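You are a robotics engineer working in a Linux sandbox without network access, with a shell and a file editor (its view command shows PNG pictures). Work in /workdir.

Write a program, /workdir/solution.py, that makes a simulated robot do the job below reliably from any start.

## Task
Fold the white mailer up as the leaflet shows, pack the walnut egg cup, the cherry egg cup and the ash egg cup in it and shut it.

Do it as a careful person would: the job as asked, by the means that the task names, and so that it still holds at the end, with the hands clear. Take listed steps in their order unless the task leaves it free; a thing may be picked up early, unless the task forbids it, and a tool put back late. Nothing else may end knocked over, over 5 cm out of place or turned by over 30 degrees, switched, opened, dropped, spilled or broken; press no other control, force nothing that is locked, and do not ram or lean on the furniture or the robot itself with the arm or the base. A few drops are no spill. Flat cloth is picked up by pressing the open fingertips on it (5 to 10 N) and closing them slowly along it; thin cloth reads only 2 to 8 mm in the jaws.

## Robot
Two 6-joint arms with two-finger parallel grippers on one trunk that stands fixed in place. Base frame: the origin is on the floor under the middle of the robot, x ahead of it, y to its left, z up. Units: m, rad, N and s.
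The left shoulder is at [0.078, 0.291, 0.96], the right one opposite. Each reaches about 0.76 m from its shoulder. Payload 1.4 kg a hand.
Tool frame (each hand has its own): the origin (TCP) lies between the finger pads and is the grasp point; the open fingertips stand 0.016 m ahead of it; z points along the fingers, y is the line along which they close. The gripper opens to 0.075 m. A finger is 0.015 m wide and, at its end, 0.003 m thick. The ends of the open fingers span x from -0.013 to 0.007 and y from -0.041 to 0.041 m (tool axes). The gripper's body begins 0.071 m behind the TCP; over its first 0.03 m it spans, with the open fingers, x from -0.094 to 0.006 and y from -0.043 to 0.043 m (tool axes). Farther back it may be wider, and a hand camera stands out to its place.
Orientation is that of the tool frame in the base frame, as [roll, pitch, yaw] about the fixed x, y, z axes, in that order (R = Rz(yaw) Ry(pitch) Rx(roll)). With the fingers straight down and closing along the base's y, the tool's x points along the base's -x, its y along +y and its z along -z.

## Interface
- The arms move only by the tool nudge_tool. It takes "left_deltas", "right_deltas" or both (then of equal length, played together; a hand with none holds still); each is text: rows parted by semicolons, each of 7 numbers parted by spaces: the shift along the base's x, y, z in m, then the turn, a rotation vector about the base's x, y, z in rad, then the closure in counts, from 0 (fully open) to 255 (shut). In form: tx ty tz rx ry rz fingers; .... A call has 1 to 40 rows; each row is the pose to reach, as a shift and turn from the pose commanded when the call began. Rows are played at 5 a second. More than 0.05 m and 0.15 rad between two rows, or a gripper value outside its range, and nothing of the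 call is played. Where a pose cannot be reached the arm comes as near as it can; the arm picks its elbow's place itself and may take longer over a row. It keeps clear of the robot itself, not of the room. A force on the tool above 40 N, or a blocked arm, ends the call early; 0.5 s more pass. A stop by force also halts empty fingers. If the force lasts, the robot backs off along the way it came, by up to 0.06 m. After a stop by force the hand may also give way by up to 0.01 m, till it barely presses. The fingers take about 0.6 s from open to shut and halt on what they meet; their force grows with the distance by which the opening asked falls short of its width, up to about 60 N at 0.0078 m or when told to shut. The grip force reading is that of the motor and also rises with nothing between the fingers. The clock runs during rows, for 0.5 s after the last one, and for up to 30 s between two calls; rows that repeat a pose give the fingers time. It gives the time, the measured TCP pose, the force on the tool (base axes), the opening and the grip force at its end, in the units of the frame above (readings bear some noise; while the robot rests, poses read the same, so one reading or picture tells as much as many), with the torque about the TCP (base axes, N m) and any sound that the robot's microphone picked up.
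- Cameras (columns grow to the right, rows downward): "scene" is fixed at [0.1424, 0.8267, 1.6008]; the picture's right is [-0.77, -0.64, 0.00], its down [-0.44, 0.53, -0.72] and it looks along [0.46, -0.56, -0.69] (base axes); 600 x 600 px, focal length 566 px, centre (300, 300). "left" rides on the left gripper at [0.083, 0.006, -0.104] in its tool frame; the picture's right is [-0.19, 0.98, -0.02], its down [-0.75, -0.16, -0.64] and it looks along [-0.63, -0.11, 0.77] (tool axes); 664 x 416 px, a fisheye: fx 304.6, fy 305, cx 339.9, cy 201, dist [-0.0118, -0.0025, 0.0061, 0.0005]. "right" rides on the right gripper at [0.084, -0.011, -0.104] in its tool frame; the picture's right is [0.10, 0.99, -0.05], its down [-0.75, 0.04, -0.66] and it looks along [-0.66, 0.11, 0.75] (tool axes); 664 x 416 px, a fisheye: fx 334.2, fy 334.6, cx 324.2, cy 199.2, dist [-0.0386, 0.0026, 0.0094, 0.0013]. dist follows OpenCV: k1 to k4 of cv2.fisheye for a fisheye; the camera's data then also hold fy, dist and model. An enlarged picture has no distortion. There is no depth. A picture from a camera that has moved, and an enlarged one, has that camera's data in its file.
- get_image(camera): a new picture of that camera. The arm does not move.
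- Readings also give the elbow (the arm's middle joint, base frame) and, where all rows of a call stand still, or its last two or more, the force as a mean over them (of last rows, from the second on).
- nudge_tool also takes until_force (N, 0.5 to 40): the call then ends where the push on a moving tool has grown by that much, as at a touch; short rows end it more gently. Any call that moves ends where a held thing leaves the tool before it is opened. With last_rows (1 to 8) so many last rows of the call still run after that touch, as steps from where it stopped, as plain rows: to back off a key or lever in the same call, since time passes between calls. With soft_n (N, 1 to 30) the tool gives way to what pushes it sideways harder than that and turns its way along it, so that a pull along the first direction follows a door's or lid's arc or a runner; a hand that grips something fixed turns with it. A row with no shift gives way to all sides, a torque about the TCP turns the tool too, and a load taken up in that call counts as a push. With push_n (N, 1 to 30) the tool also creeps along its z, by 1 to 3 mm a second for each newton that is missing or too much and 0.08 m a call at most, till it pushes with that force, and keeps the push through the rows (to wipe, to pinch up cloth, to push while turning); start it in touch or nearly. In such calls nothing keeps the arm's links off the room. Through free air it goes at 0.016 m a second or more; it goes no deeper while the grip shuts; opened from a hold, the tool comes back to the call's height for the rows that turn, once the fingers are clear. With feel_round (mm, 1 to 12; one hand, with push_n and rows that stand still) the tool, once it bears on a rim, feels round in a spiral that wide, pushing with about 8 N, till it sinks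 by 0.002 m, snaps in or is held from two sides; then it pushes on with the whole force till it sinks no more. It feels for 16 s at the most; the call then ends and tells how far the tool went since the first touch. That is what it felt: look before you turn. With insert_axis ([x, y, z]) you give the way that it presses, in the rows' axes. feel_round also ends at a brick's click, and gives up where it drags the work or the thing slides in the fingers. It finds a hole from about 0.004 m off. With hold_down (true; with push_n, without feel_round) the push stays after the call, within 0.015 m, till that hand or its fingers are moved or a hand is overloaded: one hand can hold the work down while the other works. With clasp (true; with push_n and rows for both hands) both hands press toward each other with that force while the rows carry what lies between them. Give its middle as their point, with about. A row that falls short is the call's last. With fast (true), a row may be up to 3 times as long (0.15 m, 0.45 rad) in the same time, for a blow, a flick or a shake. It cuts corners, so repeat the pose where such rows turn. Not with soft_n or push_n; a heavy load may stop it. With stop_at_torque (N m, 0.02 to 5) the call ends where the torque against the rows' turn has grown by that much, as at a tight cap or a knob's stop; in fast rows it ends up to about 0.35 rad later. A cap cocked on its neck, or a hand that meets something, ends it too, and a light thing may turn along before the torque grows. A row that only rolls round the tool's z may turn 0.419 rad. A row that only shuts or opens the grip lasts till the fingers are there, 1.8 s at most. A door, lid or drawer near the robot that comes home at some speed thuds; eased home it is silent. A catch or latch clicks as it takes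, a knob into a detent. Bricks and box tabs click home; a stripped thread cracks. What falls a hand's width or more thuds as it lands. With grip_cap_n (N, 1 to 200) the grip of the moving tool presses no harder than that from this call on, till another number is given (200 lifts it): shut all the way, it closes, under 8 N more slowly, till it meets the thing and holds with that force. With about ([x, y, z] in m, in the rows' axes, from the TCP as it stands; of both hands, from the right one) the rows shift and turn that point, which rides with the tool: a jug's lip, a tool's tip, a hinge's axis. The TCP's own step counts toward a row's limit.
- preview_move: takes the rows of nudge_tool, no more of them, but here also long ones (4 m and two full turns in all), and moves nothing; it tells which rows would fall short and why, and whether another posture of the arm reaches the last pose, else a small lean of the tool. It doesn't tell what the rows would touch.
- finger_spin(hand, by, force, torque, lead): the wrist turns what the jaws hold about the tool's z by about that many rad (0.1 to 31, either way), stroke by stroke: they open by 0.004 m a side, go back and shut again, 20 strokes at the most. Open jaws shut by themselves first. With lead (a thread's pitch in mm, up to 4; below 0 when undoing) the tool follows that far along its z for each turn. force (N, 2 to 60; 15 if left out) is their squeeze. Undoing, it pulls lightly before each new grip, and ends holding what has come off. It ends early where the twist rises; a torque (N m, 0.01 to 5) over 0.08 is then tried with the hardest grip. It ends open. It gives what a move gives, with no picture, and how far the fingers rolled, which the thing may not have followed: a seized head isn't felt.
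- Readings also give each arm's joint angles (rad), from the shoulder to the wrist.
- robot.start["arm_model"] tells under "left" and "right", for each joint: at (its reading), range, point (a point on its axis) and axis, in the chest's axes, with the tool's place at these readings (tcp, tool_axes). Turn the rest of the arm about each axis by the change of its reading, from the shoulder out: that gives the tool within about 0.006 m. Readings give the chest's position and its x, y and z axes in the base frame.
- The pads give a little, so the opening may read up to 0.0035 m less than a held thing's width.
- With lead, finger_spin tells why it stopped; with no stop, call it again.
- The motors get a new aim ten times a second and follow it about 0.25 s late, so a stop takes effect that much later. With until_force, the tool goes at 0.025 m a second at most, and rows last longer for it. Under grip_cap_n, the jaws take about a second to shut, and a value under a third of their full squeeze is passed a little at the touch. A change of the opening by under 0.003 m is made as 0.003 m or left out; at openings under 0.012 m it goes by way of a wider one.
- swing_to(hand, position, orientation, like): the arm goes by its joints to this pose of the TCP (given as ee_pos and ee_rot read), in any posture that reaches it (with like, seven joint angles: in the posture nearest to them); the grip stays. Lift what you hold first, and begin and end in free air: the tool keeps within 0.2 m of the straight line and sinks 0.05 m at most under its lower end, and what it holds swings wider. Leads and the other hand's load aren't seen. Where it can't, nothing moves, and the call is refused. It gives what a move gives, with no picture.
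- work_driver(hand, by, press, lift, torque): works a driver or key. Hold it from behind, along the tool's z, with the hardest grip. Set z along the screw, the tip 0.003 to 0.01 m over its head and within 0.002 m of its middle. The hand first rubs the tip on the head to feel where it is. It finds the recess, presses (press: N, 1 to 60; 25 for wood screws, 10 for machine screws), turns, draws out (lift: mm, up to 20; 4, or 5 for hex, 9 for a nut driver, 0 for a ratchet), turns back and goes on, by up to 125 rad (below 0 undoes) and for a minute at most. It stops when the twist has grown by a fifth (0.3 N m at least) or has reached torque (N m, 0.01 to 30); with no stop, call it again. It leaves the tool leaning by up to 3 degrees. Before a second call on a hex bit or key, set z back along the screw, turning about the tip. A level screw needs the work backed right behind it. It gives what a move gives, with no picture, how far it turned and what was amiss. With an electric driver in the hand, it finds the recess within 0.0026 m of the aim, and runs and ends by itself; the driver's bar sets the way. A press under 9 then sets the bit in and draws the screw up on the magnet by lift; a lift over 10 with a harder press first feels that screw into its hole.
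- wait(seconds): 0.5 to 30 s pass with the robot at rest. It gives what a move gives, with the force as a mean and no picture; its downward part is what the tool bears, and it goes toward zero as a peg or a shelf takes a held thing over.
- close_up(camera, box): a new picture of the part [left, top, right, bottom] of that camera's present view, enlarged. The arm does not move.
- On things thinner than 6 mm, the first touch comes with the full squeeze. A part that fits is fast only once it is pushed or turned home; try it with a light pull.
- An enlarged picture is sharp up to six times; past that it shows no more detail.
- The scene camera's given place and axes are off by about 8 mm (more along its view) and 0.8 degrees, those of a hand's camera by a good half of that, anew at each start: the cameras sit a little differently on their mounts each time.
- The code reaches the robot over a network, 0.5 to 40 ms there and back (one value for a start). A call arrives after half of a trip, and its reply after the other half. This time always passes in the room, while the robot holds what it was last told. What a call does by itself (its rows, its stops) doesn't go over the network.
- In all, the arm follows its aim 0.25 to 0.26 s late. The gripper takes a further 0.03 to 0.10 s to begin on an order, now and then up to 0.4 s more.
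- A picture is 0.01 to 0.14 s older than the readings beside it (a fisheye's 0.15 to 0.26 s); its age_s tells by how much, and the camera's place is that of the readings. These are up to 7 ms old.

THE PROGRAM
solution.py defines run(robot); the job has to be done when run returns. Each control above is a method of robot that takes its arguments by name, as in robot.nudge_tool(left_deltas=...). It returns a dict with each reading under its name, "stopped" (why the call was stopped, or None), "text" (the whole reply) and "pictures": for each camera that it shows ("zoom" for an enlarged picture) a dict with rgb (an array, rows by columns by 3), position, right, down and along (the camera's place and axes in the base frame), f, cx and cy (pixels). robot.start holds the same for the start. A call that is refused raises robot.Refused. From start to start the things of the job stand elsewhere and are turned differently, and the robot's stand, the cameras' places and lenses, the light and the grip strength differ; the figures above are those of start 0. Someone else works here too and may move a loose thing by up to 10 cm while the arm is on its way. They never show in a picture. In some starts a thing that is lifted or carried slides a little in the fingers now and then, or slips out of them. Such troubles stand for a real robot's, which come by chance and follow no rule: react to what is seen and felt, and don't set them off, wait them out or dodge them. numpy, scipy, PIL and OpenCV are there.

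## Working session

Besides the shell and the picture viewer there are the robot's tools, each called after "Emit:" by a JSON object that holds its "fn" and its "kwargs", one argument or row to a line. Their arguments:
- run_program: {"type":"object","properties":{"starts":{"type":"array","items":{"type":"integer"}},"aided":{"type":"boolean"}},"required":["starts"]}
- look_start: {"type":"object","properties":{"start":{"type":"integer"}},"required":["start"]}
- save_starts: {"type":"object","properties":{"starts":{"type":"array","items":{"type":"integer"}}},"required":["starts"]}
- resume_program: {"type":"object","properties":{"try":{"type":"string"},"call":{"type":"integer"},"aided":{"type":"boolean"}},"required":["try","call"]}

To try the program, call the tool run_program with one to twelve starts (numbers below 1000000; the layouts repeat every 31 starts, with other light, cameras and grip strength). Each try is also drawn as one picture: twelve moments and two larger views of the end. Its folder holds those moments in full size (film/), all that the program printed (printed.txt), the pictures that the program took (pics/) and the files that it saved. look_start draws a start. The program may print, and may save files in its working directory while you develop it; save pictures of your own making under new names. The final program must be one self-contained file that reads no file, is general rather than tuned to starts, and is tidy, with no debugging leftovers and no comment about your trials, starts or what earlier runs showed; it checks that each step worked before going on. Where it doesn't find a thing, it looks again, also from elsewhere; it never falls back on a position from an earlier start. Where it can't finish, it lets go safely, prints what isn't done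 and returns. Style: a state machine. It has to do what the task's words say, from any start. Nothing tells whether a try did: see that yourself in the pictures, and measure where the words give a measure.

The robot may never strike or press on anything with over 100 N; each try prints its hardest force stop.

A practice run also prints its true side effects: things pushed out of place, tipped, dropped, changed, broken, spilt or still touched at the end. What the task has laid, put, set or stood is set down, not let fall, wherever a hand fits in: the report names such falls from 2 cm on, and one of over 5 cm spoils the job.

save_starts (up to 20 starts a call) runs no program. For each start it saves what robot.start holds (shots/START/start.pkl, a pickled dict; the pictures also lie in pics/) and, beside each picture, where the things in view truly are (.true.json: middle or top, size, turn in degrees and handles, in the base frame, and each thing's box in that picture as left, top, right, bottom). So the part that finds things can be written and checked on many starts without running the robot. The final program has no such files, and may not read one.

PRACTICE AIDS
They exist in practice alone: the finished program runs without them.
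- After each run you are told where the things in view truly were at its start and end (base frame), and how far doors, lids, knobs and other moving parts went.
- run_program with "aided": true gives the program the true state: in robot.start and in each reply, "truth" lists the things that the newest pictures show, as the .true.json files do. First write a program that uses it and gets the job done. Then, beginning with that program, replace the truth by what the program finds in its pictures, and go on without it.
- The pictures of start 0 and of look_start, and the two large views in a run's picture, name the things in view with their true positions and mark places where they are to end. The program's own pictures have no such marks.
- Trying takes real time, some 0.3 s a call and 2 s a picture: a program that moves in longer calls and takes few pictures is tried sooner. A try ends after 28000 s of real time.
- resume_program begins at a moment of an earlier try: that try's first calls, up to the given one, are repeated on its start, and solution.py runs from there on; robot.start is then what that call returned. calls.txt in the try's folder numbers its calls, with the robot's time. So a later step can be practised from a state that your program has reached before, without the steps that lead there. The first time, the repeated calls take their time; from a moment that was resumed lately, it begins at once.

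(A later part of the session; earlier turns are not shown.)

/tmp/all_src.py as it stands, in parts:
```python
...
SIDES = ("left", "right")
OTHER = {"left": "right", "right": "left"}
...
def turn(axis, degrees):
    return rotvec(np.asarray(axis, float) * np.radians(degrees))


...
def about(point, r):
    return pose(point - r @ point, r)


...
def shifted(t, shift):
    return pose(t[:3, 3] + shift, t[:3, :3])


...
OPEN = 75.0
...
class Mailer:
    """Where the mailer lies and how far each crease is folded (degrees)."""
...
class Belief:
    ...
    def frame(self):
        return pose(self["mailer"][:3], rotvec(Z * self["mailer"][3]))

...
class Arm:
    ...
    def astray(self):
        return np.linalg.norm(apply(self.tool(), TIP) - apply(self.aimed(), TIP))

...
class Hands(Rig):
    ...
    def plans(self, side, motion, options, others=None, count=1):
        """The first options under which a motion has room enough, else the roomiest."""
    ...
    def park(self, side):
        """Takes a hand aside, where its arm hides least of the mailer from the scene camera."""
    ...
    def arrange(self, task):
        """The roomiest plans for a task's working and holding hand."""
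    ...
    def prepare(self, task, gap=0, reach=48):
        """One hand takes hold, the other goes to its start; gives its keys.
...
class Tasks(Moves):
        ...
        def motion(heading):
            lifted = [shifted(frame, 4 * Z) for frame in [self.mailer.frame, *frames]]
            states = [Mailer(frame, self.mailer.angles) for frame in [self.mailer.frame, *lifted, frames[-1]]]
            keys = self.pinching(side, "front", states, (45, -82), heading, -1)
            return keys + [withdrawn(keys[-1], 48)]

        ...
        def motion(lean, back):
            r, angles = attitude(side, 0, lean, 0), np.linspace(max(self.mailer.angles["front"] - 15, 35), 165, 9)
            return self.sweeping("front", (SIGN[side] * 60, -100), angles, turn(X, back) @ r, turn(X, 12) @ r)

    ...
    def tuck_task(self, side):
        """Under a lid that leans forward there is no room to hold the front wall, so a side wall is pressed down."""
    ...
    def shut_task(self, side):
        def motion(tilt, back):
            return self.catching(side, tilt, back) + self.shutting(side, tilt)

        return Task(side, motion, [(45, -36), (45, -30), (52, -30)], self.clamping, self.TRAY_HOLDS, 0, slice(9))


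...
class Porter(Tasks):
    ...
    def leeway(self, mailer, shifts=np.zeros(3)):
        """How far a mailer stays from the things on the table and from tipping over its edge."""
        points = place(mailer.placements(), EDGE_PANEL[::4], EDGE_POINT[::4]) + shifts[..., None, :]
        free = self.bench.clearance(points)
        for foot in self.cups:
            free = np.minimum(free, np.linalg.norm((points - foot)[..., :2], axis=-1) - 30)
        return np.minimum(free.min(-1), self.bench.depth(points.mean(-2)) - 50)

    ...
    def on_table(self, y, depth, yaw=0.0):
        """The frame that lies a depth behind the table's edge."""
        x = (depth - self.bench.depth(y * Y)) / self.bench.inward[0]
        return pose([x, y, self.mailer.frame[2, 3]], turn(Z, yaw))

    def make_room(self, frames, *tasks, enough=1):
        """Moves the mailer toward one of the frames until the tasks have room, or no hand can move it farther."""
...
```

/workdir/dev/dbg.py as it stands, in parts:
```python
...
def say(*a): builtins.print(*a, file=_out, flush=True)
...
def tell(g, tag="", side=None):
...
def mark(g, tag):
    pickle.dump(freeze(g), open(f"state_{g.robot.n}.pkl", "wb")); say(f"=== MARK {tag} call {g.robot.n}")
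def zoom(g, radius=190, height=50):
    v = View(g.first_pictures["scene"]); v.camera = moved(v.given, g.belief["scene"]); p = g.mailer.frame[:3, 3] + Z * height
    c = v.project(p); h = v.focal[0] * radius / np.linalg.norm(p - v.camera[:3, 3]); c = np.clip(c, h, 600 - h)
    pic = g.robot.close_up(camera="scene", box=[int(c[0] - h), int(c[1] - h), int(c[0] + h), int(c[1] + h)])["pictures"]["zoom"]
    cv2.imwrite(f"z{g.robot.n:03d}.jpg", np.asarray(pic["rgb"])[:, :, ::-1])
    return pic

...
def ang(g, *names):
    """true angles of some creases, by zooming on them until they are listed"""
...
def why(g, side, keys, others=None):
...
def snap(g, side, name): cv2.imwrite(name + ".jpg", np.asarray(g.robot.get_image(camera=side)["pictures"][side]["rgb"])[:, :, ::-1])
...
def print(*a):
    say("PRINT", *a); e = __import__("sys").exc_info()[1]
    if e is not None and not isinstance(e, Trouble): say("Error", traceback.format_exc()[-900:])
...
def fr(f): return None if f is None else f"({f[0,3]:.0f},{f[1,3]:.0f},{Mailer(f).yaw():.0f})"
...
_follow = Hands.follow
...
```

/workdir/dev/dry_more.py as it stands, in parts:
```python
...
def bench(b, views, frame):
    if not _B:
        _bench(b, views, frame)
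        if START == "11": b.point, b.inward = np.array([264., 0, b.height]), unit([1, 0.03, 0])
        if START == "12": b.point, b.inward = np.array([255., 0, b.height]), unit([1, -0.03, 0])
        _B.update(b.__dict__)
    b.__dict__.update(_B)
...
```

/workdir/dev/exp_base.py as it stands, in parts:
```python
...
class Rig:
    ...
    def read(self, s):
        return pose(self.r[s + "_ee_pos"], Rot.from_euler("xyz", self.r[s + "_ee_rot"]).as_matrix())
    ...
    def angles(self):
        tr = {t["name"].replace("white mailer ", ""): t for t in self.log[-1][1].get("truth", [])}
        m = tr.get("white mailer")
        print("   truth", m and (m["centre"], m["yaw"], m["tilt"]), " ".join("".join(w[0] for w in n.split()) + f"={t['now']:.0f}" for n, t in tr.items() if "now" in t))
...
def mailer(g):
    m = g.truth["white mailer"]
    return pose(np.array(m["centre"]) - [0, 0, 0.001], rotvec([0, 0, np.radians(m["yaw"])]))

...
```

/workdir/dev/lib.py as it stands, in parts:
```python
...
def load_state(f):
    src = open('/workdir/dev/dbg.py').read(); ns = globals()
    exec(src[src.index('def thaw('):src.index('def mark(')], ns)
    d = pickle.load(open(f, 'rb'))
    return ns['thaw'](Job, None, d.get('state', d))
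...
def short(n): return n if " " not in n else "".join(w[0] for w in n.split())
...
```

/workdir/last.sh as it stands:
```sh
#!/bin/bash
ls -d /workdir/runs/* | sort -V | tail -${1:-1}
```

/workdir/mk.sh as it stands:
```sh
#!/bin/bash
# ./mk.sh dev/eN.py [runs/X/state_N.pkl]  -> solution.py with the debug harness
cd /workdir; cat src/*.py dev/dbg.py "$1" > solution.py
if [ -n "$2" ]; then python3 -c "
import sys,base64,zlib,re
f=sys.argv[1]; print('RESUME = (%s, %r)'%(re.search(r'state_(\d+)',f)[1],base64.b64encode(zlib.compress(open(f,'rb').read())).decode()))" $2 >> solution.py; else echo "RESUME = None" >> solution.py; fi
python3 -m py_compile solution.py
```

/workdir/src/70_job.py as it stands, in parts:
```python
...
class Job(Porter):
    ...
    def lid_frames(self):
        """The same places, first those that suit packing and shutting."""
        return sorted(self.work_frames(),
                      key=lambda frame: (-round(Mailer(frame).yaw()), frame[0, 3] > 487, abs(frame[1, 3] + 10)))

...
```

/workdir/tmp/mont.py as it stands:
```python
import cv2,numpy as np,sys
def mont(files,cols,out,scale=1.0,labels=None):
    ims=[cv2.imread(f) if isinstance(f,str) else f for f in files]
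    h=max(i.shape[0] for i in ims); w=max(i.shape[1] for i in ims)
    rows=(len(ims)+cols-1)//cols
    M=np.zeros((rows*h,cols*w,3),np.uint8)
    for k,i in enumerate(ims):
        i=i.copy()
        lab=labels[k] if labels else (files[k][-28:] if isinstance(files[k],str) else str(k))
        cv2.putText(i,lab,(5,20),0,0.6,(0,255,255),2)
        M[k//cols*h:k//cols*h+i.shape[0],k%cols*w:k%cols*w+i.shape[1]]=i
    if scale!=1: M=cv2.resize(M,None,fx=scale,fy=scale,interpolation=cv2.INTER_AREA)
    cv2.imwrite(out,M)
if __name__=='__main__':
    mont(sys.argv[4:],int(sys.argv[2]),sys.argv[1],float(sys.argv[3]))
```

```bash
cd /workdir && cat dev/dbg.py | cut -c1-220; sed -n 440,458p runs/103_start61/calls.txt | cut -c1-150
```

```text
# ---- development harness
import pickle, time, os, builtins, traceback
np.set_printoptions(precision=1, suppress=True, linewidth=200)
_out = open("out.txt", "w")
def say(*a): builtins.print(*a, file=_out, flush=True)
LONG = {"front": "front wall", "back": "back wall", "lid": "lid", "tuck": "tuck flap"}
for _s in SIDES: LONG.update({_s + " front ear": _s + " front ear", _s + " back ear": _s + " back ear", _s + " outer": _s + " outer wall", _s + " top": _s + " wall top", _s + " inner": _s + " inner wall", _s + " wing": _
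def short(n): return n if " " not in n else "".join(w[0] for w in n.split())
class Spy:
    def __init__(self, robot):
        self.r, self.start, self.Refused, self.n, self.last, self.truth, self.age = robot, robot.start, robot.Refused, 0, robot.start, {}, {}
        self.moved = 0
    def note(self, r):
        for t in r.get("truth") or []:
            n = t["name"].replace("white mailer ", ""); self.truth[n] = t; self.age[n] = self.n
    def __getattr__(self, name):
        def call(**kw):
            r = getattr(self.r, name)(**kw); self.n += 1; self.last = r; self.note(r); self.moved = self.moved if name in ("get_image", "close_up") else self.n
            odd = [l[-170:] for l in r["text"].split("\n") if any(w in l for w in ("reach", "sound", "heard", "click", "thud", "stopped", "blocked"))]
            if odd: say("   !!", self.n, *odd)
            return r
        return call
def tell(g, tag="", side=None):
    r = g.robot; m = r.truth.get("white mailer"); f = g.mailer.frame; s = ""
    if side:
        a = g.arms[side]; s = f"{side[0]} tip={apply(invert(f) @ a.tool(), TIP)} aim={apply(invert(f) @ a.aimed(), TIP)} F={(f[:3,:3].T @ a.force).round(0)} o={a.opening:.0f} "
    if m: s += f"box={(np.array(m['centre']) * 1000).round().astype(int)},{m['yaw']:.0f},{m['tilt']} "
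    if not side: s += f"est={f[:3,3]},{g.mailer.yaw():.1f} "
    for n in NAMES[1:]:
        t = r.truth.get(LONG[n]); fresh = t is not None and r.age[LONG[n]] >= r.moved; e = g.mailer.angles[n]
        key = (round(t['now']) if fresh else None, None if side else round(e))
        old = g.__dict__.setdefault("told", {}).get(n, (0, 0))
        if any(k is not None and abs(k - o) > 1 for k, o in zip(key, old)) or (fresh and not side and abs(t['now'] - e) > 3):
            s += f" {short(n)}=" + (f"{t['now']:.0f}" if fresh else "?") + ("" if side else f"/{e:.0f}" + (f"~{g.doubt[n]:.0f}" if g.doubt[n] > 2 else ""))
            g.told[n] = tuple(o if k is None else k for k, o in zip(key, old))
    say(f"[{r.n}] {tag} {s}")
def overlay(view, mailer, name):
    im = cv2.resize(view.rgb[:, :, ::-1].astype(np.uint8), None, fx=1, fy=1)
    o = Outline(view, mailer)
    for p, w in zip(o.pixel, o.found()):
        cv2.circle(im, tuple(np.round(p * 8).astype(int)), 6, (0, 200, 0) if w > .4 else (0, 0, 255), -1, cv2.LINE_AA, 3)
    cv2.imwrite(name + ".jpg", im, [cv2.IMWRITE_JPEG_QUALITY, 92])
_fit = Rig.fit
def _spy_fit(self, camera, view, *a):
    name = f"v{self.robot.n:03d}{camera[0]}"
    pickle.dump(dict(camera=camera, view={k: (v.astype(np.uint8) if k == "rgb" else v) for k, v in view.__dict__.items() if k not in ("pale", "soft")}, state=freeze(self), truth=self.robot.truth, age={k: self.robot.n - v
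    if CHEAT: cheat(self)
    t0 = time.time(); fit = _fit(self, camera, view, *a)
    overlay(view, self.mailer, name)
    tell(self, f"look {camera[0]} " + (f"{fit.found.mean():.2f}x{len(fit.found)}" if fit else "FAILED") + f" {time.time()-t0:.1f}s")
    return fit
Rig.fit = _spy_fit
def freeze(g):
    d = {k: v for k, v in g.__dict__.items() if k not in ("robot", "arms", "belief", "mailer", "heard", "bench", "album")}
    d["bench"] = g.bench and {k: v for k, v in g.bench.__dict__.items() if k != "free"}
    d["first_pictures"] = {c: {**p, "rgb": np.shape(p["rgb"])} for c, p in g.first_pictures.items()}
    return dict(rest=d, mean=g.belief.mean, cover=g.belief.cover, angles=g.mailer.angles,
                arms={s: {k: v for k, v in a.__dict__.items() if k not in ("chain", "nominal")} for s, a in g.arms.items()},
                chains={s: a.nominal.__dict__ for s, a in g.arms.items()})
def thaw(cls, robot, d):
    g = cls.__new__(cls); g.last_cup = None; g.shades = [(np.zeros(3), 0)]; g.cups = []; g.packed = []; g.rivals = []; g.__dict__.update(d["rest"]); g.robot, g.heard, g.belief, g.arms = robot, "", Belief(), {}
    g.belief.mean, g.belief.cover = d["mean"].copy(), d["cover"].copy(); g.mailer = Mailer(g.belief.frame(), d["angles"])
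    for s in SIDES:
        a = g.arms[s] = Arm.__new__(Arm); a.lost = a.laden = False; a.__dict__.update(d["arms"][s]); a.nominal = Chain.__new__(Chain); a.nominal.__dict__.update(d["chains"][s])
    b = g.bench = Bench.__new__(Bench); g.album = []
    b.__dict__.update(d["rest"].get("bench") or dict(height=746., point=np.array([275., 0, 746]), inward=unit([1, -.08, 0]), taken=(CELLS[..., 0] > 590) & (np.abs(CELLS[..., 1] - 70) > 165)))
    b.free = ndimage.distance_transform_edt(~b.taken) * CELL
    g.recalibrate()
    g.first_pictures = {c: {**p, "rgb": np.zeros(p["rgb"], np.uint8)} for c, p in g.first_pictures.items()}
    return g
def mark(g, tag):
    pickle.dump(freeze(g), open(f"state_{g.robot.n}.pkl", "wb")); say(f"=== MARK {tag} call {g.robot.n}")
def zoom(g, radius=190, height=50):
    v = View(g.first_pictures["scene"]); v.camera = moved(v.given, g.belief["scene"]); p = g.mailer.frame[:3, 3] + Z * height
    c = v.project(p); h = v.focal[0] * radius / np.linalg.norm(p - v.camera[:3, 3]); c = np.clip(c, h, 600 - h)
    pic = g.robot.close_up(camera="scene", box=[int(c[0] - h), int(c[1] - h), int(c[0] + h), int(c[1] + h)])["pictures"]["zoom"]
    cv2.imwrite(f"z{g.robot.n:03d}.jpg", np.asarray(pic["rgb"])[:, :, ::-1])
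    return pic

_plans = Hands.plans
def _spy_plans(self, side, motion, options, others=None, count=1):
    t0 = time.time(); r = _plans(self, side, motion, options, others, count)
    if VERBOSE: say("     plan", side[0], [(round(p.margin), tuple(o for o in p.option if not isinstance(o, np.ndarray))) for p in r[:2]], f"{time.time()-t0:.1f}s")
    return r
Hands.plans = _spy_plans
VERBOSE = True
CHEAT = False
def stepwise(g, side, keys, tag="", first=0):
    for i, k in enumerate(keys):
        if i < first: continue
        g.move(side, *([kk.way for kk in keys[:i + 1]] if i == first else [k.way])); tell(g, f"{tag}{i}", side)
def run(robot):
    spy = Spy(robot)
    if RESUME:
        import base64, zlib
        g = thaw(Job, spy, pickle.loads(zlib.decompress(base64.b64decode(RESUME[1])))); spy.n = RESUME[0]
    else:
        g = Job(spy)
    spy.note(robot.start)
    try:
        experiment(g)
    except Exception:
        say('\n'.join(l[:170] for l in traceback.format_exc().split('\n') if '^^' not in l and '~~' not in l)[-900:])
    try: mark(g, "end")
    except Exception as e: say("no mark", e)
def cheat(g):
    r = g.robot
    g.expect({n: r.truth[LONG[n]]["now"] for n in NAMES[1:] if LONG[n] in r.truth and r.age[LONG[n]] >= r.moved}, 1.0)
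def peek(g, side, radius=200):
    g.belief.loosen(3, 2); pic = zoom(g, radius); v = g.view(side); cheat(g); g.fit(side, v); cheat(g)
def ang(g, *names):
    """true angles of some creases, by zooming on them until they are listed"""
    out = []
    for n in names:
        r = g.robot
        if r.age.get(LONG[n], -9) < r.moved:
            v = View(g.first_pictures["scene"]); v.camera = moved(v.given, g.belief["scene"])
            c = v.project(apply(g.mailer.placement(n), [*PANELS[n].outline.mean(0), 0]))
            r.close_up(camera="scene", box=[int(c[0] - 14), int(c[1] - 14), int(c[0] + 14), int(c[1] + 14)])
        for cam in SIDES:
            if r.age.get(LONG[n], -9) < r.moved: r.get_image(camera=cam)
        out.append(f"{short(n)}={r.truth[LONG[n]]['now']:.0f}" if r.age.get(LONG[n], -9) >= r.moved else short(n) + "=?")
    return " ".join(out)
def why(g, side, keys, others=None):
    arm = g.arms[side]; out = []
    for way, m, t in keys:
        q = arm.nominal.guess(way.pose); lim = arm.nominal.limits
        sl = np.minimum(q - lim[:, 0], lim[:, 1] - q); sl[2] = min(sl[2], q[2] - .6); p = g.posture(side, way.pose)
        if p is None: out.append(f"j{sl.argmin()}:{np.degrees(sl.min()):.0f}!"); continue
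        b = arm.chain.balls(p, way.gap); body = b[b[:, 3] > 9]
        v = dict(table=(body[:, 2] - body[:, 3]).min() - g.mailer.frame[2, 3], plat=g.elbow_room(b), things=g.bench.gap(b), cups=ball_gap(b, g.cup_balls()), card=m.gap(b, t), arm=ball_gap(b, others) if others is not None
        n = min(v, key=v.get); out.append(f"{n} {v[n]:.0f}")
    return ", ".join(out)
def snap(g, side, name): cv2.imwrite(name + ".jpg", np.asarray(g.robot.get_image(camera=side)["pictures"][side]["rgb"])[:, :, ::-1])
def closeup(g, side, point, radius, name):
    v = g.view(side); p = apply(g.mailer.frame, point); c = v.project(p); h = v.focal[0] * radius / np.linalg.norm(p - v.camera[:3, 3])
    pic = g.robot.close_up(camera=side, box=[int(c[0] - 1.6 * h), int(c[1] - h), int(c[0] + 1.6 * h), int(c[1] + h)])["pictures"]["zoom"]
    cv2.imwrite(name + ".jpg", np.asarray(pic["rgb"])[:, :, ::-1], [cv2.IMWRITE_JPEG_QUALITY, 95])

def print(*a):
    say("PRINT", *a); e = __import__("sys").exc_info()[1]
    if e is not None and not isinstance(e, Trouble): say("Error", traceback.format_exc()[-900:])
VERBOSE = False
T0 = time.time()
STOP = None
class Stop(BaseException): pass
def _wrap(name):
    f = getattr(Job, name)
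    def step(self):
        if self.__dict__.get("state") != name:
            self.state = name
            if self.mailer: mark(self, f"{name} t={self.robot.last.get('t', 0):.0f} real={time.time() - T0:.0f}")
        elif not self.caution: pickle.dump(freeze(self), open(f"state_{self.robot.n}.pkl", "wb")); say("--", name, self.robot.n)
        if name == STOP: raise Stop()
        return f(self)
    setattr(Job, name, step)
for _n in Job.STEPS: _wrap(_n)
def fr(f): return None if f is None else f"({f[0,3]:.0f},{f[1,3]:.0f},{Mailer(f).yaw():.0f})"
def _spy(cls, name, show):
    f = getattr(cls, name)
    def call(self, *a, **k):
        t0 = time.time(); r = f(self, *a, **k); s = show(self, r, *a)
        if s: say(f"  {name} {s} {time.time() - t0:.0f}s")
        return r
    setattr(cls, name, call)
_spy(Porter, "best_place", lambda g, r, frames, tasks: r[1] is not g.mailer.frame and f"{r[0]:.0f} {fr(r[1])}")
_spy(Porter, "drag_plans", lambda g, r, frames, sides: r and f"{len(frames)} {fr(frames[0])}->{fr(frames[-1])} {[p.option for p in r.values()]}")
_spy(Porter, "carry", lambda g, r, frames: f"{r} {fr(g.mailer.frame)}")
def true_cups(g): return " ".join(f"{(np.array(t['centre']) * 1000).round().astype(int)}" + (f"tilt{t['tilt']}" if t['tilt'] > 3 else "") for n, t in g.robot.truth.items() if n.endswith("cup") and "centre" in t)
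_spy(Porter, "search_cups", lambda g, r: f"{[c[:2].round().astype(int).tolist() for c in g.cups]} true {true_cups(g)} edge {g.bench.point[0]:.0f},{g.bench.inward[1] * 57.3:.1f}")
_spy(Porter, "move_cup", lambda g, r, *a: f"-> {[c[:2].round().astype(int).tolist() for c in g.cups[-1:] + g.packed]} true {true_cups(g)}")
_fc = find_cups
def find_cups(v, *a):
    r = _fc(v, *a); im = v.rgb[:, :, ::-1].astype(np.uint8)
    for sc, f in r[:5]:
        c = tuple(np.round(v.project(f + CUP_HEIGHT * Z)).astype(int)); cv2.circle(im, c, 2, (0, 255, 0), -1); cv2.putText(im, f"{sc:.2f}", c, 0, .45, (0, 255, 255))
    cv2.imwrite(f"c{G.robot.n:03d}.jpg", im); say("   cups", G.robot.n, [round(float(x[0]), 2) for x in r[:4]])
    pickle.dump(dict(view={k: (x.astype(np.uint8) if k == "rgb" else x) for k, x in v.__dict__.items() if k not in ("pale", "soft")}, state=freeze(G), truth=G.robot.truth, box=a[1:]), open(f"c{G.robot.n:03d}.pkl", "wb"))
    return r
def experiment(g):
    global G; G = g
    if RESUME: g.tries[g.state] -= 1
    try: g.work(g.__dict__.get("state", "find_mailer"))
    except Stop: pass
def trace(*names, pics=()):
    _play = Rig.play
    def play(self, rows, **k):
        r = _play(self, rows, **k); play.n += 1
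        for s in rows: tell(self, f"#{play.n} " + ang(self, *names), s)
        if play.n in pics: zoom(self, 230)
        return r
    play.n = 0; Rig.play = play
def once(name):
    f = getattr(Job, name)
    def g(self, *a, **k): f(self, *a, **k); raise Stop()
    setattr(Job, name, g)
_follow = Hands.follow
def _spy_follow(g, side, keys, **o):
    _follow(g, side, keys, **o)
    if o.get("grip_cap_n") == 8: say(f"   astray {g.arms[side].astray():.0f} o={g.arms[side].opening:.0f}")
Hands.follow = _spy_follow
440 1335.3 s nudge_tool
441 1342.3 s nudge_tool
442 1343.0 s nudge_tool
443 1343.7 s nudge_tool
444 1343.7 s get_image
445 1352.4 s nudge_tool
446 1355.3 s nudge_tool
447 1358.3 s nudge_tool
448 1366.7 s nudge_tool
449 1371.9 s nudge_tool
450 1375.2 s nudge_tool
451 1381.3 s nudge_tool
452 1384.3 s nudge_tool
453 1392.9 s nudge_tool
454 1393.8 s nudge_tool
455 1400.0 s nudge_tool
456 1400.0 s get_image
457 1410.4 s nudge_tool
458 1410.5 s get_image
```

```bash
cd /workdir && cat > tmp/r2.py <<'EOF'
exec(open('/workdir/dev/lib.py').read())
g = load_state('runs/103_start61/state_458.pkl')
print(fr(g.mailer.frame), {short(k): round(v) for k, v in g.mailer.angles.items()})
for s in SIDES:
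    t = g.tuck_task(s)
    for o in t.options:
        print(s, o, why(g, s, t.motion(*o)))
    p = g.plans(s, t.motion, t.options)
    if p:
        for o in t.holds:
            print('  hold', o, why(g, OTHER[s], t.brace(OTHER[s], *o), np.vstack(p[0].swept)))
EOF
python3 tmp/r2.py
```

```text
(481,4,-53) {'front': 90, 'back': 90, 'lid': 20, 'tuck': 79, 'lfe': 90, 'lbe': 90, 'lo': 90, 'lt': 88, 'li': 92, 'lw': 95, 'rfe': 90, 'rbe': 90, 'ro': 90, 'rt': 88, 'ri': 92, 'rw': 88}
left (225,) card 38, card 32, card 28, card 27, card 26, card 26, card 17, card 9, card 26, card 45
left (240,) card 50, card 39, card 36, card 36, card 33, card 33, card 30, card 24, card 33, card 55
left (255,) plat 55, card 45, card 42, card 42, card 39, card 39, card 39, card 38, card 39, plat 56
  hold (52, 15, -42) j2:-21!, j2:-21!, j2:-21!, j2:-21!
  hold (52, 0, -42) j2:-21!, j2:-21!, j2:-21!, j2:-21!
  hold (52, -15, -42) j3:-31!, j3:-28!, j3:-27!, j3:-27!
  hold (60, 15, -42) j2:-21!, j2:-21!, j2:-21!, j2:-21!
  hold (60, 0, -42) j3:-26!, j3:-22!, j3:-21!, j3:-21!
  hold (60, -15, -42) j3:-37!, j3:-34!, j3:-33!, j3:-33!
  hold (45, 15, -42) j2:-1!, j2:4!, j2:4!, j2:4!
  hold (45, 0, -42) j2:-21!, j2:-21!, j2:-21!, j2:-21!
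  hold (45, -15, -42) j3:-27!, j3:-23!, j3:-23!, j3:-23!
right (225,) j5:0!, card 32, card 28, card 27, card 26, j2:-7!, card 20, card 13, j2:-21!, j2:-21!
right (240,) card 53, card 39, card 36, card 36, card 33, card 33, card 33, card 28, j2:-21!, j2:-21!
right (255,) card 63, card 45, card 42, card 42, card 39, card 39, card 39, card 39, j2:-10!, j2:-3!
```

```bash
cd /workdir && cat > dev/t.py <<'EOF'
def experiment(g):
    global G; G = g
    side = "left"; tuck = g.mailer.angles["tuck"]
    g.make_room(g.lid_frames(), g.shut_task(side))
    arm, keys = g.arms[side], g.prepare(g.shut_task(side), OPEN, 100)
    say("option", g.holding)
    _follow(g, side, keys[:9], grip_cap_n=8)
    mark(g, "caught")
    def show(t): tell(g, f"{t} as={arm.astray():.0f} " + ang(g, "lid", "tuck", "left wing", "right wing"), side)
    show("k8"); g.park("right"); show("parked")
    for k in range(9, 14):
        _follow(g, side, keys[k:k + 1], grip_cap_n=8); show(f"k{k}"); zoom(g, 140, 60); snap(g, "left", f"l{k}")
EOF
./mk.sh dev/t.py runs/103_start61/state_432.pkl
```

```text
(no output)
```

Emit:
{"fn": "resume_program", "kwargs": {
  "try": "103_start61",
  "call": 432,
  "aided": true
}}

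```text
start 61: the program ran to its end; ended at 1376 s after 29 calls; force stops 0; side effects: order box lid is still touched; order box flap is still touched; picture: runs/104_start61/film.png
truly, at the start (base frame, m): white mailer middle [0.494, 0.162, 0.733], turned -90.0 degrees; walnut egg cup middle [0.405, -0.05, 0.752], turned -109.0 degrees; white mailer inside top [0.498, 0.162, 0.734], turned -90.0 degrees; cherry egg cup middle [0.425, -0.129, 0.752], turned 101.0 degrees; ash egg cup middle [0.486, -0.198, 0.752], turned 54.0 degrees; white mailer front wall middle [0.409, 0.162, 0.733], turned to 0.0 degrees (shut 90.0, open 0.0); white mailer right front ear middle [0.409, 0.048, 0.733], turned to -0.0 degrees (shut 90.0, open 0.0); white mailer left front ear middle [0.411, 0.276, 0.733], turned to -0.0 degrees (shut 90.0, open 0.0); white mailer right outer wall middle [0.493, 0.044, 0.733], turned to 0.0 degrees (shut 90.0, open 0.0); white mailer right wall top middle [0.493, 0.014, 0.733], turned to 0.0 degrees (shut 90.0, open 0.0); white mailer right inner wall middle [0.493, -0.014, 0.733], turned to 0.0 degrees (shut 90.0, open 0.0); white mailer left outer wall middle [0.495, 0.28, 0.733], turned to 0.0 degrees (shut 90.0, open 0.0); white mailer left wall top middle [0.495, 0.309, 0.733], turned to 0.0 degrees (shut 90.0, open 0.0); white mailer back wall middle [0.579, 0.161, 0.733], turned to -0.0 degrees (shut 90.0, open 0.0); white mailer right back ear middle [0.577, 0.047, 0.733], turned to 0.0 degrees (shut 90.0, open 0.0); white mailer left inner wall middle [0.495, 0.338, 0.733], turned to 0.0 degrees (shut 90.0, open 0.0)
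truly, at the end (base frame, m): white mailer tuck flap middle [0.456, -0.026, 0.807], turned to 128.8 degrees (shut 90.0, open 0.0); white mailer lid middle [0.497, -0.003, 0.809], turned to 66.3 degrees (shut 90.0, open 0.0); white mailer front wall middle [0.442, -0.034, 0.76], turned to 90.6 degrees (shut 90.0, open 0.0); white mailer left lid wing middle [0.448, 0.063, 0.791], turned to 95.0 degrees (shut 90.0, open 0.0); white mailer left wall top middle [0.449, 0.072, 0.787], turned to 87.0 degrees (shut 90.0, open 0.0); white mailer right lid wing middle [0.529, -0.08, 0.791], turned to 89.7 degrees (shut 90.0, open 0.0); white mailer left inner wall middle [0.451, 0.07, 0.761], turned to 92.2 degrees (shut 90.0, open 0.0); white mailer left outer wall middle [0.448, 0.074, 0.76], turned to 89.5 degrees (shut 90.0, open 0.0); white mailer right wall top middle [0.537, -0.082, 0.787], turned to 88.9 degrees (shut 90.0, open 0.0); white mailer back wall middle [0.543, 0.023, 0.76], turned to 91.4 degrees (shut 90.0, open 0.0); white mailer right front ear middle [0.508, -0.098, 0.758], turned to 89.5 degrees (shut 90.0, open 0.0); white mailer right outer wall middle [0.538, -0.084, 0.76], turned to 89.5 degrees (shut 90.0, open 0.0); sander leaflet middle [0.771, -0.239, 0.865], turned 85.0 degrees
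truly, parts that move: white mailer front wall turns from 90 (shut) to 0 (open) degrees: 0 at the start, 0 to 148.4 on the way, 90.6 at the end; white mailer right front ear turns from 90 (shut) to 0 (open) degrees: -0 at the start, -26.4 to 152.5 on the way, 89.5 at the end; white mailer left front ear turns from 90 (shut) to 0 (open) degrees: -0 at the start, -26.4 to 153.6 on the way, 89.5 at the end; white mailer right outer wall turns from 90 (shut) to 0 (open) degrees: 0 at the start, 0 to 90.5 on the way, 89.5 at the end; white mailer right wall top turns from 90 (shut) to 0 (open) degrees: 0 at the start, 0 to 100.1 on the way, 88.9 at the end; white mailer right inner wall turns from 90 (shut) to 0 (open) degrees: 0 at the start, 0 to 100.9 on the way, 90.4 at the end; white mailer left outer wall turns from 90 (shut) to 0 (open) degrees: 0 at the start, 0 to 90.5 on the way, 89.5 at the end; white mailer left wall top turns from 90 (shut) to 0 (open) degrees: 0 at the start, 0 to 103 on the way, 87 at the end
```

```bash
cd /workdir && d=$(./last.sh); cut -c1-250 $d/out.txt; python3 tmp/mont.py tmp/m.png 3 0.8 $d/z*.jpg $d/l12.jpg
```

```text
[436] look r 0.71x428 1.8s box=[486  -3 733],-61,0 est=[480.9  -2.6 732.3],-60.9  rw=90/92
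[442] look l 0.90x277 0.1s box=[489  -1 733],-61,0 est=[484.3  -2.  732.6],-60.8  tuck=59/58
option {'right': (('front', {'front': 94}, (45, -95), 125, -1, 7), 36, 48), 'left': ((52, -30), 75.0, 100)}
=== MARK caught call 444
[444] k8 as=6 lid=2 tuck=119 lw=95 rw=90 l tip=[ -0.1  39.6 152.3] aim=[ -0.   37.9 146.2] F=[1. 3. 2.] o=35 box=[489  -1 733],-61,0  back=91 lid=2 tuck=119
[446] parked as=5 lid=2 tuck=119 lw=95 rw=90 l tip=[ -0.5  39.3 151.2] aim=[ -0.   37.9 146.2] F=[-0.  1.  2.] o=35 box=[489  -1 733],-61,0 
[447] k9 as=6 lid=16 tuck=125 lw=95 rw=90 l tip=[ -1.4  17.  140.1] aim=[ -0.   11.9 136.6] F=[2. 1. 1.] o=35 box=[489  -1 733],-61,0  lid=16 tuck=125
[450] k10 as=10 lid=29 tuck=129 lw=95 rw=90 l tip=[ -0.7  -0.5 126.2] aim=[ -0.   -9.  120.6] F=[1. 0. 2.] o=35 box=[489  -1 733],-61,0  lid=29 tuck=129
[453] k11 as=14 lid=36 tuck=130 lw=95 rw=90 l tip=[  0.4 -11.9 115.9] aim=[ -0.  -21.4 105. ] F=[-1. -0.  2.] o=35 box=[489  -2 733],-61,0  lid=36
[456] k12 as=15 lid=51 tuck=130 lw=95 rw=90 l tip=[  4.5 -25.   97.5] aim=[ -0.  -31.3  84.2] F=[-0.  1.  3.] o=35 box=[492  -4 733],-61,0  lid=51
[459] k13 as=14 lid=66 tuck=129 lw=95 rw=90 l tip=[  4.7 -32.   75.9] aim=[ -0.  -35.7  63.2] F=[-1. -1.  2.] o=35 box=[493  -5 733],-61,0  lid=66
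=== MARK end call 461
```

View /workdir/tmp/m.png

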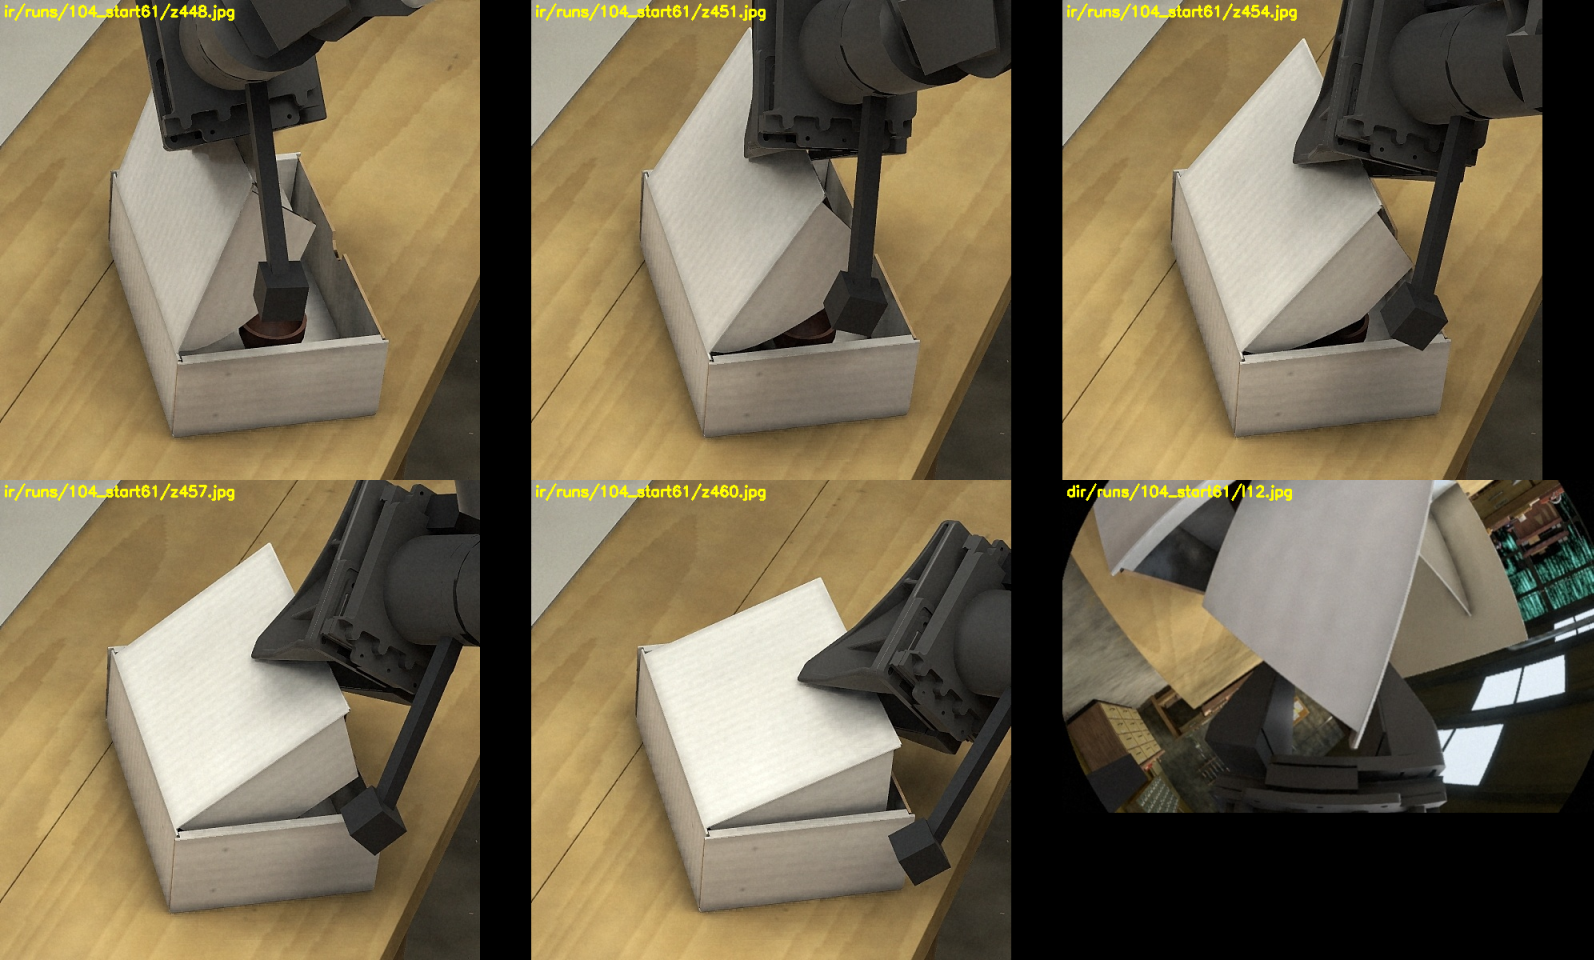

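```bash
cd /workdir && cat dev/peek.py; awk '/MARK pack/{p=1} p' runs/103_start59/out.txt | grep -a "best_place\|carry\|PRINT\|MARK\|edge" | cut -c1-150; cat > tmp/r3.py <<'EOF'
exec(open('/workdir/dev/lib.py').read())
g = load_state('runs/103_start59/state_500.pkl'); base = g.mailer
print(fr(g.mailer.frame), g.mailer.angles['lid'], g.mailer.angles['tuck'], g.bench.depth(base.frame[:3,3]))
def show():
    t = g.shut_task("left")
    for o in t.options: print('  ', o, why(g, "left", t.motion(*o)))
    p = g.plans("left", t.motion, t.options)
    if p:
        for o in t.holds: print('     hold', o[2:4], why(g, "right", t.brace("right", *o), np.vstack(p[0].swept[:9])))
show()
for yaw in (-62, -52, -72, -42):
  for depth in (96, 84, 70):
    row = []
    for y in (-40, 0, 40, 80, 115, 150):
        g.mailer = Mailer(g.on_table(y, depth, yaw), base.angles)
        row.append(f"{g.mailer.frame[0,3]:.0f}: {g.arrange(g.shut_task('left')).margin:.0f}/{g.leeway(g.mailer):.0f}")
    print(yaw, depth, row)
EOF
python3 tmp/r3.py
```

```text
import numpy as np, cv2
def run(robot):
    T = {}
    rs = [robot.start, robot.get_image(camera="left"), robot.get_image(camera="right"), robot.get_image(camera="scene")]
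    for r in rs:
        for t in r.get("truth") or []: T[t["name"].replace("white mailer ", "")] = t
    p = rs[-1]["pictures"]["scene"]; m = T.get("white mailer", {"centre": [.45, 0, .74]})
    d = np.array(m["centre"]) + [0, 0, .04] - p["position"]; u, v = (300 + p["f"] * d @ p[k] / (d @ p["along"]) for k in ("right", "down"))
    r = robot.close_up(camera="scene", box=[int(u - 70), int(v - 70), int(u + 70), int(v + 70)])
    for t in r.get("truth") or []: T[t["name"].replace("white mailer ", "")] = t
    m = T.get("white mailer")
    if m:
        a = np.radians(m["yaw"]); R = np.array([[np.cos(a), np.sin(a), 0], [-np.sin(a), np.cos(a), 0], [0, 0, 1]])
        print("box", m["centre"], m["yaw"], m["tilt"], *[f"{n[:3]} {(R @ (np.array(t['centre']) - m['centre']) * 1000).round()} {t['size']}" for n, t in T.items() if n.endswith("cup")])
    print({n: t["now"] for n, t in T.items() if "now" in t and ("lid" in n or "tuck" in n)}, [(s, robot.start[s + "_opening"], robot.start[s + "_contact_force"]) for s in ("left", "right")])
=== MARK pack t=0 real=1788 call 435
  best_place -3 None 0s
  best_place 9 (500,0,-62) 0s
  carry right (500,0,-62) 25s
  search_cups [[554, -401], [471, -401], [552, -484]] true [ 558 -397  769] [ 554 -482  769] [ 477 -397  769] edge 416,-2.2 0s
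  search_cups [[471, -401], [552, -484]] true [475  36 771] [ 554 -482  769] [ 477 -397  769] edge 416,-2.2 0s
  search_cups [[471, -401]] true [481  36 771] [525  19 771] [ 477 -397  769] edge 416,-2.2 0s
  search_cups [] true [479  34 771] [523  17 771] [525 -41 771] edge 416,-2.2 0s
=== MARK shut t=0 real=1926 call 500
  best_place -3 None 0s
  best_place 8 (500,0,-62) 0s
  carry right (500,0,-62) 14s
  best_place -3 None 0s
  best_place 9 (501,40,-62) 1s
  carry right (501,40,-62) 11s
  best_place -3 None 0s
  best_place -3 None 2s
PRINT shut: there is no place for the next fold
  search_cups [] true [479  76 771] [521  55 771] [519  -3 771] edge 416,-2.2 0s
  best_place -3 None 0s
  best_place 8 (500,0,-62) 0s
  carry right (500,0,-62) 13s
  best_place -3 None 0s
  best_place 9 (501,40,-62) 1s
  carry right (501,40,-62) 13s
  best_place -3 None 0s
  best_place -3 None 2s
PRINT shut: there is no place for the next fold
  search_cups [] true [477  76 771] [520  56 771] [523   1 771] edge 416,-2.2 0s
  best_place -3 None 0s
  best_place 8 (500,0,-62) 0s
  carry right (500,0,-62) 13s
=== MARK check_lid t=1657 real=2149 call 574
=== MARK leave t=0 real=2154 call 577
PRINT The mailer is folded, packed and shut.
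=== MARK end call 578
(506,-1,-58) -25.84957679272048 58.12396586969521 90.48570772265272
   (45, -36) card 57, card 34, card 35, card 39, card 44, j2:-21!, j2:-21!, j2:4!, card 31, card 31, card 31, card 31, card 31, card 31, card 34, card 39, card 45, card 48, card 49, card 49
   (45, -30) card 57, card 34, card 35, card 39, card 44, j2:-21!, j2:-21!, j2:4!, card 31, card 31, card 31, card 31, card 31, card 31, card 34, card 39, card 45, card 48, card 49, card 49
   (52, -30) card 50, card 27, card 29, card 33, card 38, card 36, card 31, card 25, card 25, card 25, card 25, card 25, card 25, card 25, card 29, card 34, card 40, card 42, card 44, card 44
     hold ((45, -95), 135) j2:-21!, j3:-2!, j3:-2!, j3:-2!, j2:-5!, j2:-5!
     hold ((35, -95), 145) j3:-23!, j2:-21!, j2:-21!, j2:-21!, j2:-21!, j2:-21!
     hold ((45, -95), 125) j2:-13!, card 15, card 15, card 15, card 15, card 15
-62 96 ['510: -99/64', '512: -99/64', '513: -99/64', '515: -99/64', '516: -99/64', '517: -99/64']
-62 84 ['498: -99/52', '500: 8/52', '501: 8/52', '503: -99/52', '504: -99/52', '505: -99/52']
-62 70 ['484: 8/38', '486: 8/38', '487: 8/38', '489: -99/38', '490: -99/38', '491: -99/38']
-52 96 ['510: -99/62', '512: -99/62', '513: -99/62', '515: -99/62', '516: -99/62', '517: -99/62']
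-52 84 ['498: -99/50', '500: -99/50', '501: -99/50', '503: -99/50', '504: -99/50', '505: -99/50']
-52 70 ['484: -99/36', '486: -99/36', '487: -99/36', '489: -99/36', '490: -99/36', '491: -99/36']
-72 96 ['510: -99/65', '512: -99/65', '513: -99/65', '515: -99/65', '516: -99/65', '517: -99/65']
-72 84 ['498: -99/53', '500: -99/53', '501: -99/53', '503: -99/53', '504: -99/53', '505: -99/53']
-72 70 ['484: -99/39', '486: -99/39', '487: -99/39', '489: -99/39', '490: -99/39', '491: -99/39']
-42 96 ['510: -99/59', '512: -99/59', '513: -99/59', '515: -99/59', '516: -99/59', '517: -99/59']
-42 84 ['498: -99/47', '500: -99/47', '501: -99/47', '503: -99/47', '504: -99/47', '505: -99/47']
-42 70 ['484: -99/33', '486: -99/33', '487: -99/33', '489: -99/33', '490: -99/33', '491: -99/33']
```

```bash
cd /workdir && cat > tmp/r4.py <<'EOF'
exec(open('/workdir/dev/lib.py').read())
for f in ('runs/103_start59/state_500.pkl', 'runs/103_start61/state_432.pkl'):
    g = load_state(f); base = g.mailer
    for dx, dyaw in ((0, 0), (8, 0), (0, 7), (8, 7), (0, -7)):
        frame = shifted(about(base.frame[:3, 3], turn(Z, dyaw)) @ base.frame, dx * X)
        g.mailer = Mailer(frame, base.angles); t = g.shut_task("left")
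        work = [f"{o}:{g.arrange(t._replace(brace=None, options=[o])).margin:.0f}" for o in ((45, -30), (52, -30), (58, -30), (52, -24))]
        holds = []
        for x, h in ((45, 125), (45, 115), (45, 105), (60, 115), (60, 105), (60, 95)):
            holds.append(f"{x},{h}:{g.arrange(t._replace(holds=[('front', {'front': 94}, (x, -95), h, -1, 7)])).margin:.0f}")
        print(fr(frame), *work, '|', *holds)
        for lid in (12, 20, 32):
            g.mailer = Mailer(frame, base.angles | {"lid": lid, "tuck": 78}); t = g.tuck_task("left")
            a = [f"{l},{k}:{g.arrange(t._replace(holds=[(l, k, -42)])).margin:.0f}" for l, k in ((52, 30), (45, 30), (38, 15), (38, 30), (52, 42))]
            b = [f"{h}:{g.arrange(t._replace(brace=g.clamping, holds=[('right outer', {}, (128, -35), h, 1, 8)])).margin:.0f}" for h in (160, 145, 130)]
            print('     lid', lid, *a, '|', *b)
EOF
python3 tmp/r4.py
```

```text
(506,-1,-58) (45, -30):-99 (52, -30):16 (58, -30):16 (52, -24):16 | 45,125:-99 45,115:7 45,105:9 60,115:-99 60,105:8 60,95:-11
     lid 12 52,30:6 45,30:5 38,15:7 38,30:5 52,42:3 | 160:-99 145:-99 130:-99
     lid 20 52,30:6 45,30:5 38,15:7 38,30:5 52,42:3 | 160:-99 145:-99 130:-99
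     lid 32 52,30:-1 45,30:-2 38,15:-1 38,30:-1 52,42:0 | 160:-99 145:-99 130:-99
(514,-1,-58) (45, -30):-99 (52, -30):16 (58, -30):16 (52, -24):16 | 45,125:-99 45,115:-99 45,105:9 60,115:-99 60,105:8 60,95:-10
     lid 12 52,30:6 45,30:5 38,15:-99 38,30:5 52,42:3 | 160:-99 145:-99 130:-99
     lid 20 52,30:6 45,30:5 38,15:-99 38,30:5 52,42:3 | 160:-99 145:-99 130:-99
     lid 32 52,30:-1 45,30:-2 38,15:-99 38,30:-1 52,42:0 | 160:-99 145:-99 130:-99
(506,-1,-51) (45, -30):17 (52, -30):16 (58, -30):16 (52, -24):16 | 45,125:-99 45,115:-99 45,105:-99 60,115:-99 60,105:-99 60,95:-2
     lid 12 52,30:6 45,30:5 38,15:-99 38,30:5 52,42:3 | 160:-99 145:-99 130:-99
     lid 20 52,30:6 45,30:5 38,15:-99 38,30:5 52,42:3 | 160:-99 145:-99 130:-99
     lid 32 52,30:-1 45,30:-2 38,15:-99 38,30:-1 52,42:0 | 160:-99 145:-99 130:-99
(514,-1,-51) (45, -30):17 (52, -30):16 (58, -30):16 (52, -24):16 | 45,125:-99 45,115:-99 45,105:-99 60,115:-99 60,105:-99 60,95:-2
     lid 12 52,30:6 45,30:5 38,15:-99 38,30:5 52,42:3 | 160:-99 145:-99 130:-99
     lid 20 52,30:6 45,30:5 38,15:-99 38,30:5 52,42:3 | 160:-99 145:-99 130:-99
     lid 32 52,30:-1 45,30:-2 38,15:-99 38,30:-1 52,42:0 | 160:-99 145:-99 130:-99
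(506,-1,-65) (45, -30):-99 (52, -30):-99 (58, -30):16 (52, -24):-99 | 45,125:-99 45,115:-99 45,105:-99 60,115:-99 60,105:-99 60,95:-99
     lid 12 52,30:6 45,30:5 38,15:7 38,30:5 52,42:3 | 160:-99 145:-99 130:-99
     lid 20 52,30:6 45,30:5 38,15:7 38,30:5 52,42:3 | 160:-99 145:-99 130:-99
     lid 32 52,30:-1 45,30:-2 38,15:-1 38,30:-1 52,42:0 | 160:-99 145:-99 130:-99
(484,-1,-60) (45, -30):-99 (52, -30):16 (58, -30):16 (52, -24):16 | 45,125:8 45,115:7 45,105:7 60,115:8 60,105:8 60,95:-11
     lid 12 52,30:6 45,30:5 38,15:7 38,30:5 52,42:3 | 160:-99 145:-99 130:-99
     lid 20 52,30:6 45,30:5 38,15:7 38,30:5 52,42:3 | 160:-99 145:-99 130:-99
     lid 32 52,30:-0 45,30:-1 38,15:-0 38,30:-1 52,42:1 | 160:-99 145:-99 130:-99
(492,-1,-60) (45, -30):-99 (52, -30):16 (58, -30):16 (52, -24):16 | 45,125:8 45,115:7 45,105:8 60,115:8 60,105:8 60,95:-11
     lid 12 52,30:6 45,30:5 38,15:7 38,30:5 52,42:3 | 160:-99 145:-99 130:-99
     lid 20 52,30:6 45,30:5 38,15:7 38,30:5 52,42:3 | 160:-99 145:-99 130:-99
     lid 32 52,30:-0 45,30:-1 38,15:-0 38,30:-1 52,42:1 | 160:-99 145:-99 130:-99
(484,-1,-53) (45, -30):17 (52, -30):16 (58, -30):16 (52, -24):16 | 45,125:-99 45,115:7 45,105:9 60,115:-99 60,105:8 60,95:-3
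     lid 12 52,30:6 45,30:5 38,15:-99 38,30:5 52,42:3 | 160:-99 145:-99 130:-99
     lid 20 52,30:6 45,30:5 38,15:-99 38,30:5 52,42:3 | 160:-99 145:-99 130:-99
     lid 32 52,30:-0 45,30:-1 38,15:-99 38,30:-1 52,42:1 | 160:-99 145:-99 130:-99
(492,-1,-53) (45, -30):17 (52, -30):16 (58, -30):16 (52, -24):16 | 45,125:-99 45,115:-99 45,105:9 60,115:-99 60,105:8 60,95:-2
     lid 12 52,30:6 45,30:5 38,15:-99 38,30:5 52,42:3 | 160:-99 145:-99 130:-99
     lid 20 52,30:6 45,30:5 38,15:-99 38,30:5 52,42:3 | 160:-99 145:-99 130:-99
     lid 32 52,30:-0 45,30:-1 38,15:-99 38,30:-1 52,42:1 | 160:-99 145:-99 130:-99
(484,-1,-67) (45, -30):-99 (52, -30):-99 (58, -30):16 (52, -24):16 | 45,125:-99 45,115:-99 45,105:-99 60,115:-99 60,105:-99 60,95:-99
     lid 12 52,30:6 45,30:5 38,15:7 38,30:5 52,42:3 | 160:-99 145:-99 130:-99
     lid 20 52,30:6 45,30:5 38,15:7 38,30:5 52,42:3 | 160:-99 145:-99 130:-99
     lid 32 52,30:-0 45,30:-1 38,15:-0 38,30:-1 52,42:1 | 160:-99 145:-99 130:-99
```

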